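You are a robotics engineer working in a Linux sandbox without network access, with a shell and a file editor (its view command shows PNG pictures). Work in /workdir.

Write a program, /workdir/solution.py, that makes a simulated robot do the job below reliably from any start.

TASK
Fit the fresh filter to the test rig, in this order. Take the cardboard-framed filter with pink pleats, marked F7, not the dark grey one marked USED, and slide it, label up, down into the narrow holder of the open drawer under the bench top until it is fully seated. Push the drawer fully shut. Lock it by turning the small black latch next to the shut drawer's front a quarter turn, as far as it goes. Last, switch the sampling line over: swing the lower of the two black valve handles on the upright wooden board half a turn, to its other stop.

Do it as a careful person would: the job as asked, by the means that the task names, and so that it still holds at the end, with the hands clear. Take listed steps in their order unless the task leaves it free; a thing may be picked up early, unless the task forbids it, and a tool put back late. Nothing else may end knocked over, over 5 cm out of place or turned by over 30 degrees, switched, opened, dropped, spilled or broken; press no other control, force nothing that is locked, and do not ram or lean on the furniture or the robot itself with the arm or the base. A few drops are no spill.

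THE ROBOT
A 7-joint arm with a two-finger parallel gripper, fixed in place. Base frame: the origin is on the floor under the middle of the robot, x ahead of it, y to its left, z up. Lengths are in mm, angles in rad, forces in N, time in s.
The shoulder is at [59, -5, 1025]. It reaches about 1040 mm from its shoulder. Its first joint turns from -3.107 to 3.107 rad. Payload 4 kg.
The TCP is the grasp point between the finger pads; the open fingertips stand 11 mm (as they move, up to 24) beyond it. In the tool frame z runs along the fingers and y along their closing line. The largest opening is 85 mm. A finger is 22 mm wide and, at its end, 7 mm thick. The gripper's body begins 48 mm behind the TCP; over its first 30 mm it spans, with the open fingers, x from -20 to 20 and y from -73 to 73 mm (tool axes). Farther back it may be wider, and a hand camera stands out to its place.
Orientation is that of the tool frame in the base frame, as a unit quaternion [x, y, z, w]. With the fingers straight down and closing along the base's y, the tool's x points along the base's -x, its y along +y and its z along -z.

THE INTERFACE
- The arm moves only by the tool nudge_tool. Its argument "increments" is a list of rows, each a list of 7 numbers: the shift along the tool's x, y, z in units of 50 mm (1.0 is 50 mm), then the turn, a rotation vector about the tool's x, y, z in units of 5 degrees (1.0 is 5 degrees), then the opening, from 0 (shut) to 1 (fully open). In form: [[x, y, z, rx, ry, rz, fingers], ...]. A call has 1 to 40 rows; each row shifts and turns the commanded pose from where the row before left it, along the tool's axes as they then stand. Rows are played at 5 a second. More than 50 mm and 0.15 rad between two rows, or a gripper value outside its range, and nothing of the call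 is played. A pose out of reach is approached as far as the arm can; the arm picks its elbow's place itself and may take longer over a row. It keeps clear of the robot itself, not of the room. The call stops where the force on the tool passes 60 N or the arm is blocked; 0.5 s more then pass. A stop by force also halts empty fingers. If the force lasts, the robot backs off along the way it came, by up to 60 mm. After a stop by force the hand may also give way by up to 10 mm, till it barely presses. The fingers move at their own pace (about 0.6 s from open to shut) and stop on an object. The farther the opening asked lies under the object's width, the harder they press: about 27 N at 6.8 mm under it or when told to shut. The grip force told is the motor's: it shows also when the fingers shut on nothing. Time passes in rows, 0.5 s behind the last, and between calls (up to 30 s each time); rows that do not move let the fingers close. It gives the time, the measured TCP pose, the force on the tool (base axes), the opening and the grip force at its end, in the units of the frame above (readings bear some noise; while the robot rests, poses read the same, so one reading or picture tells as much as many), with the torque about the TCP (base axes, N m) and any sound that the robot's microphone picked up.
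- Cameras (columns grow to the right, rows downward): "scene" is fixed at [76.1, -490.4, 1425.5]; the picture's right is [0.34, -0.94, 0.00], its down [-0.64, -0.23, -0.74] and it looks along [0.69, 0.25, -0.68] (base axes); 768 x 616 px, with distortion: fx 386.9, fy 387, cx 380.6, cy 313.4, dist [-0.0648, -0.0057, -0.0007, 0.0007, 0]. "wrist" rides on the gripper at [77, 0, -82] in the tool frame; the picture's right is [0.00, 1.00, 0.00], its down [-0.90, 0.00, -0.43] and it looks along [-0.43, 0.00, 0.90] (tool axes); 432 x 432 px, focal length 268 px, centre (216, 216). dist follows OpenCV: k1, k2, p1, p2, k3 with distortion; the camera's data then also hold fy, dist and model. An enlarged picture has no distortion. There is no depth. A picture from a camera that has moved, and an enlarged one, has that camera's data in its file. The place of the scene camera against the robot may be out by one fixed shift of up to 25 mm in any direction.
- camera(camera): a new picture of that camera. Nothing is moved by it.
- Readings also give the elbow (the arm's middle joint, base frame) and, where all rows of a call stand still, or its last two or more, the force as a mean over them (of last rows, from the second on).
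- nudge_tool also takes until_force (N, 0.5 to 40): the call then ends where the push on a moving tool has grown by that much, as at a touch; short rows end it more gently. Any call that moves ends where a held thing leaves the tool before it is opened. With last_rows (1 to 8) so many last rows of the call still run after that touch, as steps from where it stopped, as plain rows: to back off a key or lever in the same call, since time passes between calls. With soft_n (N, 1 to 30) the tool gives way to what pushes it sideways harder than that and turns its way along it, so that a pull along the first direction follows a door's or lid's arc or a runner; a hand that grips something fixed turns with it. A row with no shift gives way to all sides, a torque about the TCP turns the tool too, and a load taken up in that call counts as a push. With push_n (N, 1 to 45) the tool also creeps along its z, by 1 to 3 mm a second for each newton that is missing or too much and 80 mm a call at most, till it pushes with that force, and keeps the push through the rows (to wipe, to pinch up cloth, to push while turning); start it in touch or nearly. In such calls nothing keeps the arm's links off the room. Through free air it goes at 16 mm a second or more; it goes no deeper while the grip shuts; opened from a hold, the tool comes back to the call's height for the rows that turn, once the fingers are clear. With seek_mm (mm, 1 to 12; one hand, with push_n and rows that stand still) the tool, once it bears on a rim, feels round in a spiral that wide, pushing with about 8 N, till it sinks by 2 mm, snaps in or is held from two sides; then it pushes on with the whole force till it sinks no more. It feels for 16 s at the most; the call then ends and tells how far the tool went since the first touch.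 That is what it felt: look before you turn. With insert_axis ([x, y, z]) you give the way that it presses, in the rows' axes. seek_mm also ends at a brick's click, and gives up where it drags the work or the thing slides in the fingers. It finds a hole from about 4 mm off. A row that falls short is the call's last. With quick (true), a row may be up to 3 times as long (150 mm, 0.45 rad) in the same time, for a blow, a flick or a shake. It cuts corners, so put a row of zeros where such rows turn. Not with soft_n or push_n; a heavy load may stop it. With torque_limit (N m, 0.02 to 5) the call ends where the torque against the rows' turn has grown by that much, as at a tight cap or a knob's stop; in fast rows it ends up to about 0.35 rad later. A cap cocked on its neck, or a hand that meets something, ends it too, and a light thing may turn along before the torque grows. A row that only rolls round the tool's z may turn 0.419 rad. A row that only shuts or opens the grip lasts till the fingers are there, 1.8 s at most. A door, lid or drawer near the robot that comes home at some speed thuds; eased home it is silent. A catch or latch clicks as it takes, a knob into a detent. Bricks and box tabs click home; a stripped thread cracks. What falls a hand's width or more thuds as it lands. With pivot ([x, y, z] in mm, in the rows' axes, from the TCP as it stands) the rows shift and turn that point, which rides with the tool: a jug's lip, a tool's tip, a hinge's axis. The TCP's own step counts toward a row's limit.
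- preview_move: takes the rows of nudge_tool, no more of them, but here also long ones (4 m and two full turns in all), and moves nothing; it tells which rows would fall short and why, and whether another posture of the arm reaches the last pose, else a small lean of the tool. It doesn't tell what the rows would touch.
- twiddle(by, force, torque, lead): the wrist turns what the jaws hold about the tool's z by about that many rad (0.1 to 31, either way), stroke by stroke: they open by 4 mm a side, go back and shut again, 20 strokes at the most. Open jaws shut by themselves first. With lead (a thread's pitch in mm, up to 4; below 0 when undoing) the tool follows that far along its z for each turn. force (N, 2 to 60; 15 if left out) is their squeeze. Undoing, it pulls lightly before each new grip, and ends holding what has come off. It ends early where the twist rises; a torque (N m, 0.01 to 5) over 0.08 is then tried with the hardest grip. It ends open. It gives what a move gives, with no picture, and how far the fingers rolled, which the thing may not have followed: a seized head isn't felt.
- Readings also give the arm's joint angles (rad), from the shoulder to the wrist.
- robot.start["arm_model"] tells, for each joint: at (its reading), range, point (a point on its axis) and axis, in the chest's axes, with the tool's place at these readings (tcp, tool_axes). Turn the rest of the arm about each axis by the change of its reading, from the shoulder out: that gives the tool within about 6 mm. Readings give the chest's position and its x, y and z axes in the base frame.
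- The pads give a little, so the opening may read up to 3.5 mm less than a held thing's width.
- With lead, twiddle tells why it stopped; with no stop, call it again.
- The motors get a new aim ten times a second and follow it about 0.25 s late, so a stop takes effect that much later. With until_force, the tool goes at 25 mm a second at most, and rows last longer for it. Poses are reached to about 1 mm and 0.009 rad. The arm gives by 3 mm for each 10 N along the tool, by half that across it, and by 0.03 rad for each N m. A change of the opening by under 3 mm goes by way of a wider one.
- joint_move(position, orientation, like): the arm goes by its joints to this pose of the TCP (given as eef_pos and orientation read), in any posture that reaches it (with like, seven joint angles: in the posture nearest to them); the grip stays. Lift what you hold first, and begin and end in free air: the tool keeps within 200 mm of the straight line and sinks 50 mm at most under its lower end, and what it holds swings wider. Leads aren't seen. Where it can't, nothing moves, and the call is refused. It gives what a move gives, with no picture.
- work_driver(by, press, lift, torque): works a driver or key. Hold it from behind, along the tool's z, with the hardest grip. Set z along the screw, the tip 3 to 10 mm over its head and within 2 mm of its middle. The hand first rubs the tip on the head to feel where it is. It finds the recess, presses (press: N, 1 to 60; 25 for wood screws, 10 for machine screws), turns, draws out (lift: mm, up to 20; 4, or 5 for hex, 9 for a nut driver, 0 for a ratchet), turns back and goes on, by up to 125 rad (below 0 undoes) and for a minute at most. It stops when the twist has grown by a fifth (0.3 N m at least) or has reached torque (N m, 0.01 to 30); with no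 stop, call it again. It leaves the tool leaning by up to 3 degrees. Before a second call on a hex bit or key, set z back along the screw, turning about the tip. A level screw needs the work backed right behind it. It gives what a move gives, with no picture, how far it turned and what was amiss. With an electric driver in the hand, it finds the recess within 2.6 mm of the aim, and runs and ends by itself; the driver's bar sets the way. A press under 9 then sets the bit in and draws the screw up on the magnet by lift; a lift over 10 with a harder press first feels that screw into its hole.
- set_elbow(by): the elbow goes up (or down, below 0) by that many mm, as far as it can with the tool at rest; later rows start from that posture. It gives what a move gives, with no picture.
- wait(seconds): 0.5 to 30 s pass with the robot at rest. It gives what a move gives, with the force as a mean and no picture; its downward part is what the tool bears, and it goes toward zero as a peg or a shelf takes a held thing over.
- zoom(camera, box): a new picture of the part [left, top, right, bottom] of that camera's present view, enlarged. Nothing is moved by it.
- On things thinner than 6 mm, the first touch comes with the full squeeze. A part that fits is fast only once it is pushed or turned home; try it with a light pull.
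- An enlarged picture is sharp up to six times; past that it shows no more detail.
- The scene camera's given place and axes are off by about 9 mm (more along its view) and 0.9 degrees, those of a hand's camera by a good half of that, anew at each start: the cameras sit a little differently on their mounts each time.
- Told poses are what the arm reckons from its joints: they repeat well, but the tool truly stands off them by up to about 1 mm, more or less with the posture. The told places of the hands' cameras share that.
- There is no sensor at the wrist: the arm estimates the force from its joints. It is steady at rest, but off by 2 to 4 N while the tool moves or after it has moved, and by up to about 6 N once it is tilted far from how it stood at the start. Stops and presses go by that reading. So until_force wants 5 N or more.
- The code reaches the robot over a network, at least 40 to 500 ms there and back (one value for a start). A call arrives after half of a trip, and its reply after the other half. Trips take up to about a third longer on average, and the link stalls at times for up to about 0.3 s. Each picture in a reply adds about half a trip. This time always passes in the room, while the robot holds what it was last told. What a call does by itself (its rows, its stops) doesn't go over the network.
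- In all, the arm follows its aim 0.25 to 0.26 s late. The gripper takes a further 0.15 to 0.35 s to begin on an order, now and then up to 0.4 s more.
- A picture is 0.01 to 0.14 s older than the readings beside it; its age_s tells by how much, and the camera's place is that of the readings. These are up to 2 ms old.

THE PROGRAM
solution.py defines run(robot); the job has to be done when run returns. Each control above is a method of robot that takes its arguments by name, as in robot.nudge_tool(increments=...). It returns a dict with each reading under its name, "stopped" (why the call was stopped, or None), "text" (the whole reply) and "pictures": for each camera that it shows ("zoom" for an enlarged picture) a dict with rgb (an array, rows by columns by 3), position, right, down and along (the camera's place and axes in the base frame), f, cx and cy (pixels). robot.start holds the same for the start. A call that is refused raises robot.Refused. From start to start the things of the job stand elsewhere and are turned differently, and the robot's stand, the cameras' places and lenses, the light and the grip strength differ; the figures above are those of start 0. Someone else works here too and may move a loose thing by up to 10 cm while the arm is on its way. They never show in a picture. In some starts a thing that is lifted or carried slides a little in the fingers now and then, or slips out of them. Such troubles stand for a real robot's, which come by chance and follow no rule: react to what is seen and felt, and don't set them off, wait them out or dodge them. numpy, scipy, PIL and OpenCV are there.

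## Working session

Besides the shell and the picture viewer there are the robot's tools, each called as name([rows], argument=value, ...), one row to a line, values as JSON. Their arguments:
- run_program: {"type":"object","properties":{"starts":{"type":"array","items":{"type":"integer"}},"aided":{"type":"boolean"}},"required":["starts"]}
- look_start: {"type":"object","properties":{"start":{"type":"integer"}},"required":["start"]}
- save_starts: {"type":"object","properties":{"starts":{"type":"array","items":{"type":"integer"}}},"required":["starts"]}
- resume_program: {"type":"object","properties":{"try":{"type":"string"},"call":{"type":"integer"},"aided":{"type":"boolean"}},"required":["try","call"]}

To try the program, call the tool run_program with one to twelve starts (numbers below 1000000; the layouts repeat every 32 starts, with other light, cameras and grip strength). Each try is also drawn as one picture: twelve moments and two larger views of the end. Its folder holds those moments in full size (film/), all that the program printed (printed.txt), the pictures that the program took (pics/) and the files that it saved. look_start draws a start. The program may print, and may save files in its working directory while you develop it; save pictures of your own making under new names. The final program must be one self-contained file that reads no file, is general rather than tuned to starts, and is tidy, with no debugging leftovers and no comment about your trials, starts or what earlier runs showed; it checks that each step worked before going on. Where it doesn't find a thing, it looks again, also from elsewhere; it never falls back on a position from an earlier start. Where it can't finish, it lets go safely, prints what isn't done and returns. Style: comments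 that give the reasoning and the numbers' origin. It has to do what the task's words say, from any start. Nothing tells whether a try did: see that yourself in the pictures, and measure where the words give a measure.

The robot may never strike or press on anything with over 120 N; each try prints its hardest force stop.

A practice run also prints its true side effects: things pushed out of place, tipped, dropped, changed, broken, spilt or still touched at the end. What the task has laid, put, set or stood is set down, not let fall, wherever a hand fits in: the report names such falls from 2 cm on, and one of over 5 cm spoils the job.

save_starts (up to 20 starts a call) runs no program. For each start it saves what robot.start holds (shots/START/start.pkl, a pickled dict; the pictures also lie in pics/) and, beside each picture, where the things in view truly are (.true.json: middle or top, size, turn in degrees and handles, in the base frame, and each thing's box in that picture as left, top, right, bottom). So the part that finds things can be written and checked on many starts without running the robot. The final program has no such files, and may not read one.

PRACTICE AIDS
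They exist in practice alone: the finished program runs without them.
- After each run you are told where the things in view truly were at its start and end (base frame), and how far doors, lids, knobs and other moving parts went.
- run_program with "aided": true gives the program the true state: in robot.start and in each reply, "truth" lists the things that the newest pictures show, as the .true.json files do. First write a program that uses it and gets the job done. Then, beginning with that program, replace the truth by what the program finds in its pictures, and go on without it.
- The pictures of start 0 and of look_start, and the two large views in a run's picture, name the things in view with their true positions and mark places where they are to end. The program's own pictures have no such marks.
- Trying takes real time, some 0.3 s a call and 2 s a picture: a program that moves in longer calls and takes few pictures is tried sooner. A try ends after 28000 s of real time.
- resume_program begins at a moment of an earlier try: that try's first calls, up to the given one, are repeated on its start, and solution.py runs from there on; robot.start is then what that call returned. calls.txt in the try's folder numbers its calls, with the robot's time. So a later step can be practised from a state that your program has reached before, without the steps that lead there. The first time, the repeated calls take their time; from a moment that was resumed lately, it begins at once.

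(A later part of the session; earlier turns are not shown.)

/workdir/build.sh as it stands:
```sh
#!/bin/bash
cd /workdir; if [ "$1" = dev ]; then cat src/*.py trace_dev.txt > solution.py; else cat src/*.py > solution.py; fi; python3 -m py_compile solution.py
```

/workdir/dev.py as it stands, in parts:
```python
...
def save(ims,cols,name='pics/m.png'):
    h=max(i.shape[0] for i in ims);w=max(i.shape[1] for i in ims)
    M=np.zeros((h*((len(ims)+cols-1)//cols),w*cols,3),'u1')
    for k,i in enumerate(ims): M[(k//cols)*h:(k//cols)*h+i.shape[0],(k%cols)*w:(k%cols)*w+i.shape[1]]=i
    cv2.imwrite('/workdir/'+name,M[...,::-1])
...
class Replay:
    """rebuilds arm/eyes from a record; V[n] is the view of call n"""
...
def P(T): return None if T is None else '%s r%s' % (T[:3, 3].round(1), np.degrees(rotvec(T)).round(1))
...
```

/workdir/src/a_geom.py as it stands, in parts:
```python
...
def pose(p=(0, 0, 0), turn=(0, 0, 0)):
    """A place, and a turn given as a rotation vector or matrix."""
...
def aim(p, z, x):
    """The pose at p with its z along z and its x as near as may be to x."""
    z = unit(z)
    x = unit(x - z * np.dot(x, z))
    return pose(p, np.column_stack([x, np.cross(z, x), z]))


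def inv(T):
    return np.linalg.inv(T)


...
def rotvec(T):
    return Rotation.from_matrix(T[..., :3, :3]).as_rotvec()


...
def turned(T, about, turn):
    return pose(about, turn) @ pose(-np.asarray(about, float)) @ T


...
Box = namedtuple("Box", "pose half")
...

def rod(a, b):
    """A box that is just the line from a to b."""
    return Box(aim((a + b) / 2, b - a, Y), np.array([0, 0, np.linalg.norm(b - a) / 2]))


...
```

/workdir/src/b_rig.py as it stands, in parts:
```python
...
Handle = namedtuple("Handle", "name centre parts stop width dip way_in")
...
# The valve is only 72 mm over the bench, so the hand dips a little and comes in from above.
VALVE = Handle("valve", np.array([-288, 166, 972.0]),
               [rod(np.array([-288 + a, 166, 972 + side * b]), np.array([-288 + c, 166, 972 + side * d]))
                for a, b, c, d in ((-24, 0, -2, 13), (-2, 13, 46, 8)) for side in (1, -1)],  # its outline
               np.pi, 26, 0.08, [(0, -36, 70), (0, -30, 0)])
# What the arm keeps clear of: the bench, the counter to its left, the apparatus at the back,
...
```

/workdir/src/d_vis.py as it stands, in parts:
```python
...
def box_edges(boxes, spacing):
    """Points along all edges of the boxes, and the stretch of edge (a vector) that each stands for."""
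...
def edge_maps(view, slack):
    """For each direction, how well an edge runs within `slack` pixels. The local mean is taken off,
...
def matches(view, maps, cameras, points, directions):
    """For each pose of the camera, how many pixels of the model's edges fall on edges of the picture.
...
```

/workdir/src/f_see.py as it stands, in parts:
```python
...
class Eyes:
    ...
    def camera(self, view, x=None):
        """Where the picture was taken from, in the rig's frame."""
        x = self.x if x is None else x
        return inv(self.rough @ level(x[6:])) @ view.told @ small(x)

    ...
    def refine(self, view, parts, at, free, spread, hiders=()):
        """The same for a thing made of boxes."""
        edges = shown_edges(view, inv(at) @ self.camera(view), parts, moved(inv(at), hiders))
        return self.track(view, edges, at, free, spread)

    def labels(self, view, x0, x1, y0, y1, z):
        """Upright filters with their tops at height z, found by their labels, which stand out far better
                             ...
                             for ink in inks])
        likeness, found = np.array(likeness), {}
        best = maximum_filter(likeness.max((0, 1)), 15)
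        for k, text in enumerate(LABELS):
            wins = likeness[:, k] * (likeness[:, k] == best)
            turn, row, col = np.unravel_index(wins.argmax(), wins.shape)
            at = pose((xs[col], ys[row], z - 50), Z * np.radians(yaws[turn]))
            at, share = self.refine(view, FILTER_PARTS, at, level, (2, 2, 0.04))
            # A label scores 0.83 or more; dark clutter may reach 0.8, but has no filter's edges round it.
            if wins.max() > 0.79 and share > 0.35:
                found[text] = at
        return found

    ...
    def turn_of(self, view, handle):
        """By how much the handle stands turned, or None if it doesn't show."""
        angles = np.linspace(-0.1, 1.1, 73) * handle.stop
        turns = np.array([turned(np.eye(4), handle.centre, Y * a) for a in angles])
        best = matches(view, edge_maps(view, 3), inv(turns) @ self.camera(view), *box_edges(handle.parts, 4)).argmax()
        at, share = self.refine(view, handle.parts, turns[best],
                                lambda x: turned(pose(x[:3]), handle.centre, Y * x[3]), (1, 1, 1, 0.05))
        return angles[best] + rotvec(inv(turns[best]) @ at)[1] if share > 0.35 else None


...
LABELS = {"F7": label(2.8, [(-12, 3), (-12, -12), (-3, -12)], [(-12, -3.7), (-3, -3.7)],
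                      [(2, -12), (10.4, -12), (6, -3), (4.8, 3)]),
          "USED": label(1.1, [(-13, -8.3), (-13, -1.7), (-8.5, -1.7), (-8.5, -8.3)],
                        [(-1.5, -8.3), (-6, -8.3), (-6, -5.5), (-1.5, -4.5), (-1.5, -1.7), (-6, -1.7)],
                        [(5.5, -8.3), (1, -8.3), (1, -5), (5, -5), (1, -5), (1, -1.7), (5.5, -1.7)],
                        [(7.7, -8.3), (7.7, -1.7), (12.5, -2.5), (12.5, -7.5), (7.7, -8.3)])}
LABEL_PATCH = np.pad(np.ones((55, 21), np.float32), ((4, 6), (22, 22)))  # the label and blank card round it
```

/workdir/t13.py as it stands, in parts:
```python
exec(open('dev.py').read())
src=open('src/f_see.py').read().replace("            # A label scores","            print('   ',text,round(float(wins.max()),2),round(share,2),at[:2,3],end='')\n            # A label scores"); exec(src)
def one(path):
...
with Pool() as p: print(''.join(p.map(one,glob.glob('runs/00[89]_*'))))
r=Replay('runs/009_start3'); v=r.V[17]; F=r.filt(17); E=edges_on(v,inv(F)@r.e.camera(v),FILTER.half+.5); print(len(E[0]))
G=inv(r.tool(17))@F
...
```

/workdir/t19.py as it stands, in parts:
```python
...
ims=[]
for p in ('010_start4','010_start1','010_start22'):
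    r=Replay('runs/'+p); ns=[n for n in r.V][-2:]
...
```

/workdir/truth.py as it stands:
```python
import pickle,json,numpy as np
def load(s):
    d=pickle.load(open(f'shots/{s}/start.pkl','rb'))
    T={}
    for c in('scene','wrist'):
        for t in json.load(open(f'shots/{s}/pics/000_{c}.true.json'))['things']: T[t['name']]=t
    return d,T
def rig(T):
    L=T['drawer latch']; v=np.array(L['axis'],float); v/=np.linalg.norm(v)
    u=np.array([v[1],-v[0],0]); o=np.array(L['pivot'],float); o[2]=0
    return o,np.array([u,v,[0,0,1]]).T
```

View /workdir/pics/m.png

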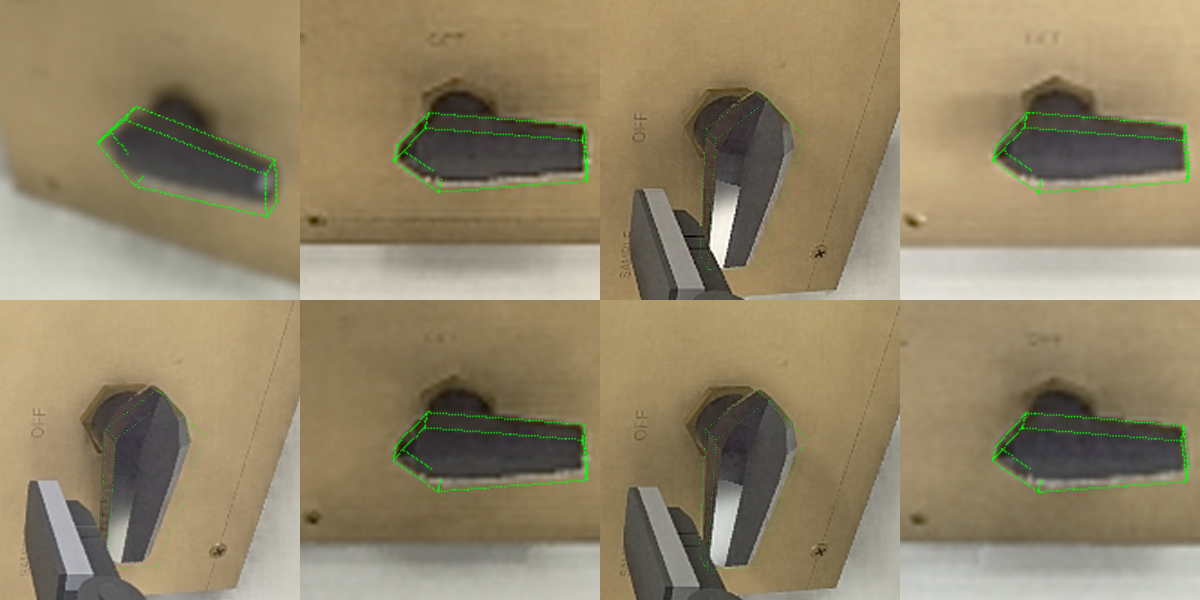

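```bash
cd /workdir; cat > t20.py <<'E'
exec(open('dev.py').read())
RS=[Replay('runs/'+p) for p in ('010_start4','010_start1','010_start22','010_start2','009_start3')]
def outline(pts,y): 
    pts=[np.array([-288+a,y,972+b]) for a,b in pts+[(a,-b) for a,b in pts[:0:-1]]]
    return [rod(a,b) for a,b in zip(pts,pts[1:]+pts[:1])]
for name,parts in (('old',VALVE.parts),('a',outline([(-23,0),(-3,13),(46,8)],166)),('b',outline([(-22,0),(-4,14),(46,9)],166)),('c',outline([(-22,0),(-3,14),(46,10)],167)),('d',outline([(-22,0),(-4,13),(46,8)],164))):
    H=VALVE._replace(parts=parts); print(name)
    for k in (-2,-1):
      o=[]
      for r in RS:
        v=r.V[list(r.V)[k]]; angles=np.linspace(-0.1,1.1,73)*np.pi
        turns=np.array([turned(np.eye(4),H.centre,Y*a) for a in angles]); sc=matches(v,edge_maps(v,3),inv(turns)@r.e.camera(v),*box_edges(parts,4)); b=sc.argmax()
        at,share=r.e.refine(v,parts,turns[b],lambda x: turned(pose(x[:3]),H.centre,Y*x[3]),(1.5,1.5,1.5,.05))
        o.append('%.0f sh%.2f r%.2f'%(np.degrees(angles[b]+rotvec(inv(turns[b])@at)[1]),share,sc[np.abs(angles-angles[b])>.6].max()/sc[b]))
      print('  ',o)
E
python3 t20.py
cat > t21.py <<'E'
exec(open('dev.py').read())
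src=open('src/f_see.py').read().replace("            # A label scores","""            M=cv2.getRotationMatrix2D((float(col),float(row)),90.0-yaws[turn],1); M[:,2]+=(32-col,32-row); crop=cv2.warpAffine(dark,M,(65,65))
            tx=[np.corrcoef(crop[20:38,22:43].ravel(),LABELS[text][20:38,22:43].ravel())[0,1]]
            if wins.max()>.7: print('   ',text,round(float(wins.max()),2),round(share,2),np.round(tx,2),at[:2,3].round(),end='')\n            # A label scores"""); exec(src)
def one(path):
    import io,contextlib
    o=io.StringIO()
    with contextlib.redirect_stdout(o):
        r=Replay(path); print(path)
        for n in [n for n in r.V if r.V[n].on_hand and r.V[n].opening>45][2:5]:
            f=r.e.labels(r.V[n],-560,480,10,210,1000); print('  ->',list(f))
    return o.getvalue()
from multiprocessing import Pool
with Pool() as p: print(''.join(p.map(one,glob.glob('runs/010_*')+glob.glob('runs/008_*'))))
E
python3 t21.py
```

```text
old
   ['-6 sh0.51 r0.34', '-6 sh0.49 r0.33', '-6 sh0.59 r0.18', '-6 sh0.57 r0.32', '-6 sh0.47 r0.30']
   ['181 sh0.47 r0.41', '180 sh0.62 r0.43', '181 sh0.61 r0.47', '179 sh0.58 r0.35', '182 sh0.60 r0.54']
a
   ['-2 sh0.46 r0.43', '0 sh0.57 r0.29', '-0 sh0.64 r0.24', '-6 sh0.57 r0.23', '-9 sh0.53 r0.31']
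   ['182 sh0.51 r0.33', '180 sh0.63 r0.47', '181 sh0.51 r0.39', '180 sh0.50 r0.35', '183 sh0.54 r0.54']
b
   ['-8 sh0.47 r0.45', '-6 sh0.63 r0.25', '-6 sh0.67 r0.24', '-6 sh0.63 r0.23', '-6 sh0.65 r0.34']
   ['182 sh0.58 r0.36', '181 sh0.42 r0.48', '184 sh0.39 r0.37', '181 sh0.44 r0.42', '183 sh0.40 r0.48']
c
   ['-1 sh0.50 r0.41', '-5 sh0.70 r0.29', '-5 sh0.77 r0.25', '-5 sh0.70 r0.24', '-5 sh0.69 r0.33']
   ['182 sh0.54 r0.36', '181 sh0.49 r0.44', '183 sh0.43 r0.41', '178 sh0.52 r0.40', '182 sh0.63 r0.57']
d
   ['-3 sh0.53 r0.45', '-5 sh0.50 r0.27', '-5 sh0.65 r0.22', '-9 sh0.57 r0.28', '-5 sh0.58 r0.37']
   ['183 sh0.50 r0.39', '183 sh0.56 r0.44', '181 sh0.67 r0.37', '182 sh0.60 r0.43', '184 sh0.63 r0.53']
runs/010_start4
    F7 0.91 0.62 [0.87] [-106.  155.]    USED 0.8 0.05 [-0.16] [-193.  152.]  -> ['F7']
    F7 0.92 0.65 [0.91] [-105.  155.]    USED 0.94 0.7 [0.95] [274.  87.]  -> ['F7', 'USED']
    F7 0.92 0.74 [0.91] [-106.  155.]    USED 0.77 0.02 [-0.11] [-230.  137.]  -> ['F7']
runs/010_start22
    F7 0.94 0.92 [0.93] [-288.  119.]    USED 0.95 0.79 [0.93] [ 4. 87.]  -> ['F7', 'USED']
    F7 0.89 0.78 [0.87] [-288.  120.]    USED 0.77 0.1 [-0.08] [-587.  114.]  -> ['F7']
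  -> []
runs/010_start2
    F7 0.93 0.72 [0.93] [-37. 134.]    USED 0.8 0.06 [0.01] [-376.  204.]  -> ['F7']
    F7 0.92 0.71 [0.95] [-36. 133.]    USED 0.92 0.74 [0.89] [173.  87.]  -> ['F7', 'USED']
    F7 0.74 0.92 [0.59] [-36. 132.]    USED 0.74 0.01 [-0.18] [-121.  148.]  -> []
runs/010_start17
    F7 0.94 0.89 [0.93] [-296.  106.]    USED 0.94 0.66 [0.91] [-38.  87.]  -> ['F7', 'USED']
    F7 0.89 0.91 [0.91] [-296.  105.]    USED 0.8 0.45 [-0.1] [-343.  114.]  -> ['F7', 'USED']
runs/010_start29
  -> []
    F7 0.94 0.57 [0.96] [-234.  120.]    USED 0.78 0.1 [-0.06] [-32. 210.]  -> ['F7']
    USED 0.94 0.82 [0.9] [80. 87.]  -> ['USED']
runs/010_start1
    F7 0.94 0.77 [0.95] [-70.  63.]    USED 0.91 0.79 [0.82] [45. 86.]  -> ['F7', 'USED']
    F7 0.88 0.78 [0.83] [-69.  64.]    USED 0.89 0.8 [0.83] [46. 88.]  -> ['F7', 'USED']
  -> []
runs/008_start8
    USED 0.81 0.04 [0.01] [-199.  152.]  -> []
    F7 0.95 0.65 [0.96] [ -0. 134.]    USED 0.94 0.85 [0.94] [206.  87.]  -> ['F7', 'USED']
runs/008_start29
    F7 0.95 0.74 [0.98] [-234.  120.]    USED 0.81 0.06 [0.2] [-376.  203.]  -> ['F7']
    F7 0.95 0.76 [0.95] [-235.  120.]    USED 0.95 0.83 [0.9] [80. 87.]  -> ['F7', 'USED']
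runs/008_start17
    F7 0.96 0.89 [0.97] [-297.  106.]    USED 0.94 0.58 [0.91] [-40.  87.]  -> ['F7', 'USED']
    USED 0.87 0.78 [0.61] [-38.  87.]  -> ['USED']
runs/008_start21
    F7 0.93 0.52 [0.94] [-130.  137.]    USED 0.95 0.62 [0.91] [34. 87.]  -> ['F7', 'USED']
    F7 0.92 0.68 [0.91] [-130.  137.]    USED 0.95 0.74 [0.94] [35. 88.]  -> ['F7', 'USED']
runs/008_start1
    F7 0.94 0.83 [0.97] [-70.  63.]    USED 0.8 0.09 [0.11] [-377.  205.]  -> ['F7']
    F7 0.93 0.87 [0.92] [-70.  64.]    USED 0.93 0.78 [0.89] [45. 88.]  -> ['F7', 'USED']
runs/008_start12
    F7 0.94 0.64 [0.93] [-183.  126.]    USED 0.81 0.11 [0.21] [-378.  204.]  -> ['F7']
    USED 0.94 0.85 [0.87] [-22.  88.]  -> ['USED']
runs/008_start22
    F7 0.93 0.82 [0.95] [-288.  119.]    USED 0.94 0.74 [0.92] [ 4. 87.]  -> ['F7', 'USED']
    USED 0.94 0.82 [0.86] [ 5. 88.]  -> ['USED']
runs/008_start4
    F7 0.93 0.63 [0.92] [-106.  156.]    USED 0.83 0.1 [0.65] [-462.  122.]  -> ['F7']
    USED 0.94 0.76 [0.93] [273.  87.]  -> ['USED']
numpy/lib/_function_base_impl.py:3065: RuntimeWarning: invalid value encountered in divide
  c /= stddev[:, None]
numpy/lib/_function_base_impl.py:3066: RuntimeWarning: invalid value encountered in divide
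  c /= stddev[None, :]
numpy/lib/_function_base_impl.py:3065: RuntimeWarning: invalid value encountered in divide
  c /= stddev[:, None]
numpy/lib/_function_base_impl.py:3066: RuntimeWarning: invalid value encountered in divide
  c /= stddev[None, :]
```

```bash
cd /workdir; cat > ed.py <<'E'
def sub(f,a,b):
    f='/workdir/'+f; s=open(f).read(); assert s.count(a)==1,(f,a,s.count(a)); open(f,'w').write(s.replace(a,b))
E
python3 - <<'E'
from ed import sub
sub('src/f_see.py','''            # A label scores 0.83 or more; dark clutter may reach 0.8, but has no filter's edges round it.
            if wins.max() > 0.79 and share > 0.35:
''','''            # The arrow alone, or dark clutter, may score 0.8. So the letters must match by themselves too,
            # and a filter's edges must lie round them.
            upright = cv2.getRotationMatrix2D((float(col), float(row)), 90.0 - yaws[turn], 1) + [[0, 0, 32 - col], [0, 0, 32 - row]]
            letters = cv2.matchTemplate(cv2.warpAffine(dark, upright, (65, 65))[LETTERS], LABELS[text][LETTERS],
                                        cv2.TM_CCOEFF_NORMED)
            if wins.max() > 0.7 and letters.max() > 0.5 and share > 0.35:
''')
sub('src/f_see.py',"  # the label and blank card round it\n","  # the label and blank card round it\nLETTERS = np.s_[20:38, 22:43]\n")
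sub('src/f_see.py',"(1, 1, 1, 0.05))","(1.5, 1.5, 1.5, 0.05))")
sub('src/f_see.py',"if share > 0.35 else None","if share > 0.3 else None")
sub('src/b_rig.py','''VALVE = Handle("valve", np.array([-288, 166, 972.0]),
               [rod(np.array([-288 + a, 166, 972 + side * b]), np.array([-288 + c, 166, 972 + side * d]))
                for a, b, c, d in ((-24, 0, -2, 13), (-2, 13, 46, 8)) for side in (1, -1)],  # its outline
''','''VALVE = Handle("valve", np.array([-288, 166, 972.0]),
               outline(166, (-311, 972), (-291, 985), (-242, 980), (-242, 964), (-291, 959)),
''')
sub('src/a_geom.py','''def rod(a, b):
    """A box that is just the line from a to b."""
    return Box(aim((a + b) / 2, b - a, Y), np.array([0, 0, np.linalg.norm(b - a) / 2]))
''','''def outline(y, *corners):
    """An upright polygon with these corners (x, z), as boxes that are just lines."""
    points = np.insert(np.array(corners, float), 1, y, axis=1)
    return [Box(aim((a + b) / 2, b - a, Y), np.linalg.norm(b - a) / 2 * Z)
            for a, b in zip(points, np.roll(points, 1, axis=0))]
''')
E
./build.sh dev; cat > t22.py <<'E'
exec(open('dev.py').read())
r=Replay('runs/010_start2'); ims=[]
for n in [n for n in r.V if r.V[n].on_hand and r.V[n].opening>45][3:6]:
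    print(n,{k:P(v) for k,v in r.e.labels(r.V[n],-560,480,10,210,1000).items()}); ims.append(r.V[n].rgb.astype('u1'))
save(ims,3)
E
python3 t22.py; grep -E "TROUBLE|in_hand|proud|stopped|REFUSED" runs/010_start{1,2,22}/log.txt | cut -c15-190
```

```text
9 {'F7': '[-35.6 133.3 950. ] r[  -0.    -0.  -176.4]', 'USED': '[173.3  87.4 950. ] r[ 0.   0.  89.7]'}
15 {'F7': '[-35.9 131.7 950. ] r[  -0.    -0.  -177.8]'}
18 {'F7': '[-37.2 131.7 950. ] r[  -0.    -0.  -178.4]'}
1/log.txt:in_hand moved [-0.2 -0.   0.1] r[ 0.  0. -0.] at [-68.7  63.4 969.8] r[ 0.2  0.2 68.5] TRUE [-69.3  63.2 970. ] r[ 0.  0. 68.] tilt 0
1/log.txt:in_hand moved [0.6 0.2 0.5] r[-0.1 -0.3  0. ] at [ -66.1 -104.7  919.8] r[ 0.1 -0.6 90.2] TRUE [ -66.4 -105.1  920. ] r[ 0.  0. 90.] tilt 0
1/log.txt:in_hand moved [ 0.1 -0.1 -0.3] r[ 0. -0.  0.] at [ -66.4 -106.   799.3] r[-0.3 -0.  89.8] TRUE [ -66.4 -106.5  799. ] r[ 0.  0. 90.] tilt 0
1/log.txt:in_hand moved [-0.1  0.2 -0.3] r[-0.  0.  0.] at [ -66.8 -117.5  796.8] r[ 0.3  0.4 90. ] TRUE [ -66.4 -117.8  797. ] r[ 0.  0. 90.] tilt 1
1/log.txt:  #28 nudge 15 t75 [ -66.6 -118.2  778.7] F [-0.3 -0.7 -0.1] op 36.0  stopped in row 14: the force on the tool changed by as much as was ask
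1/log.txt:in_hand moved [ 0.3 -0.1  0.6] r[ 0.  -0.1 -0. ] at [ -67.  -117.2  745.8] r[ 0.4  0.2 89.9] TRUE [ -66.4 -117.8  745. ] r[ 0.  0. 90.] tilt 1
1/log.txt:proud 1.5
1/log.txt:proud -0.6
1/log.txt:  #43 nudge 23 t133 [-43.7 -24.  802.7] F [ 0.3 -1.6  2.2] op 0.0 thud stopped in row 19: the force on the tool changed by as much as was ask
1/log.txt:  #52 nudge 12 t154 [ -0.4 -31.1 750.4] F [ 0.6 -2.1  2.1] op 9.9 click stopped in row 8: the torque grew by the amount asked; the commanded p
1/log.txt:  #68 nudge 16 t197 [-289.1  149.1  973.9] F [ 0.5 -0.5  4.2] op 26.0 click stopped in row 13: the torque grew by the amount asked; the commanded 
2/log.txt:in_hand moved [-0.3  0.   0. ] r[-0.  -0.1 -0. ] at [-35.  125.8 970.4] r[  -0.2   12.9 -178.1] TRUE [-35.5 125.5 970. ] r[  -0.    -0.  -178.1] tilt 7
2/log.txt:in_hand moved [ 0.4  0.2 -0.8] r[-0.1 -0.2 -0. ] at [ -66.4 -105.   920.7] r[ -0.3  -0.4 -90.3] TRUE [ -66.3 -105.7  921. ] r[ -0.   -0.  -90.1] tilt 1
2/log.txt:in_hand moved [-0.8 -0.1  0.3] r[0.  0.1 0. ] at [ -65.8 -105.7  799.6] r[  0.   -0.  -89.8] TRUE [ -65.6 -106.4  799. ] r[  0.    0.  -89.1] tilt 1
2/log.txt:in_hand moved [0.3 0.4 0.5] r[-0.1  0.1  0. ] at [ -66.5 -117.4  797. ] r[ -0.1   0.2 -90.4] TRUE [ -66.3 -118.4  797. ] r[ -0.   -0.  -90.1] tilt 1
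2/log.txt:  #33 nudge 15 t89 [ -66.5 -133.8  781.1] F [-0.4 -1.3 -0.4] op 36.1  stopped in row 15: the force on the tool changed by as much as was ask
2/log.txt:in_hand moved [-0.2  0.4  0.2] r[-0.1 -0.  -0. ] at [ -65.4 -117.   745.3] r[ -0.1   0.3 -90.3] TRUE [ -65.6 -117.7  745. ] r[ -0.   -0.  -90.1] tilt 0
2/log.txt:proud 0.9
2/log.txt:proud -1.4
2/log.txt:  #45 nudge 24 t125 [-47.6 -25.6 802.5] F [-2.   0.3 -2.4] op 0.0  stopped in row 20: the force on the tool changed by as much as was ask
2/log.txt:  #54 nudge 11 t145 [ -0.7 -31.6 750.5] F [ 0.1  3.5 -0.3] op 10.1 click stopped in row 7: the torque grew by the amount asked; the commanded p
22/log.txt:in_hand moved [0.5 0.1 0. ] r[-0.   0.1 -0. ] at [-289.9  113.1  972.4] r[  7.6  -0.9 -16.8] TRUE [-291.3  112.8  972. ] r[  0.   0. -17.] tilt 7
22/log.txt:in_hand moved [-0.5 -0.1  0.6] r[ 0.  -0.2 -0. ] at [ -65.9 -105.2  919.3] r[  0.   -0.1 -89.9] TRUE [ -65.8 -104.3  919. ] r[ -0.  -0. -90.] tilt 0
22/log.txt:in_hand moved [ 0.1 -0.  -0.5] r[ 0. -0. -0.] at [ -66.5 -106.2  798.8] r[ -0.   -0.1 -90. ] TRUE [ -66.5 -105.   799. ] r[ -0.  -0. -90.] tilt 0
22/log.txt:in_hand moved [-0.2  0.1  0.2] r[-0.  0.  0.] at [ -66.3 -116.9  796.8] r[  0.   -0.1 -89.9] TRUE [ -66.5 -116.3  796. ] r[ -0.  -0. -90.] tilt 0
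22/log.txt:  #21 nudge 15 t52 [ -66.2 -145.6  778.5] F [-1.1  0.4  2.7] op 36.1  stopped in row 15: the force on the tool changed by as much as was ask
22/log.txt:in_hand moved [-0.2  0.1 -0.2] r[-0.  -0.2  0. ] at [ -66.1 -115.5  745.2] r[ -0.2  -0.2 -90. ] TRUE [ -66.5 -114.9  745. ] r[ -0.  -0. -90.] tilt 0
22/log.txt:proud 0.9
22/log.txt:proud -0.5
22/log.txt:  #35 nudge 23 t96 [-43.6 -23.6 803.6] F [ 2.4 -2.7  3.9] op 0.0  stopped in row 23: the force on the tool changed by as much as was ask
```

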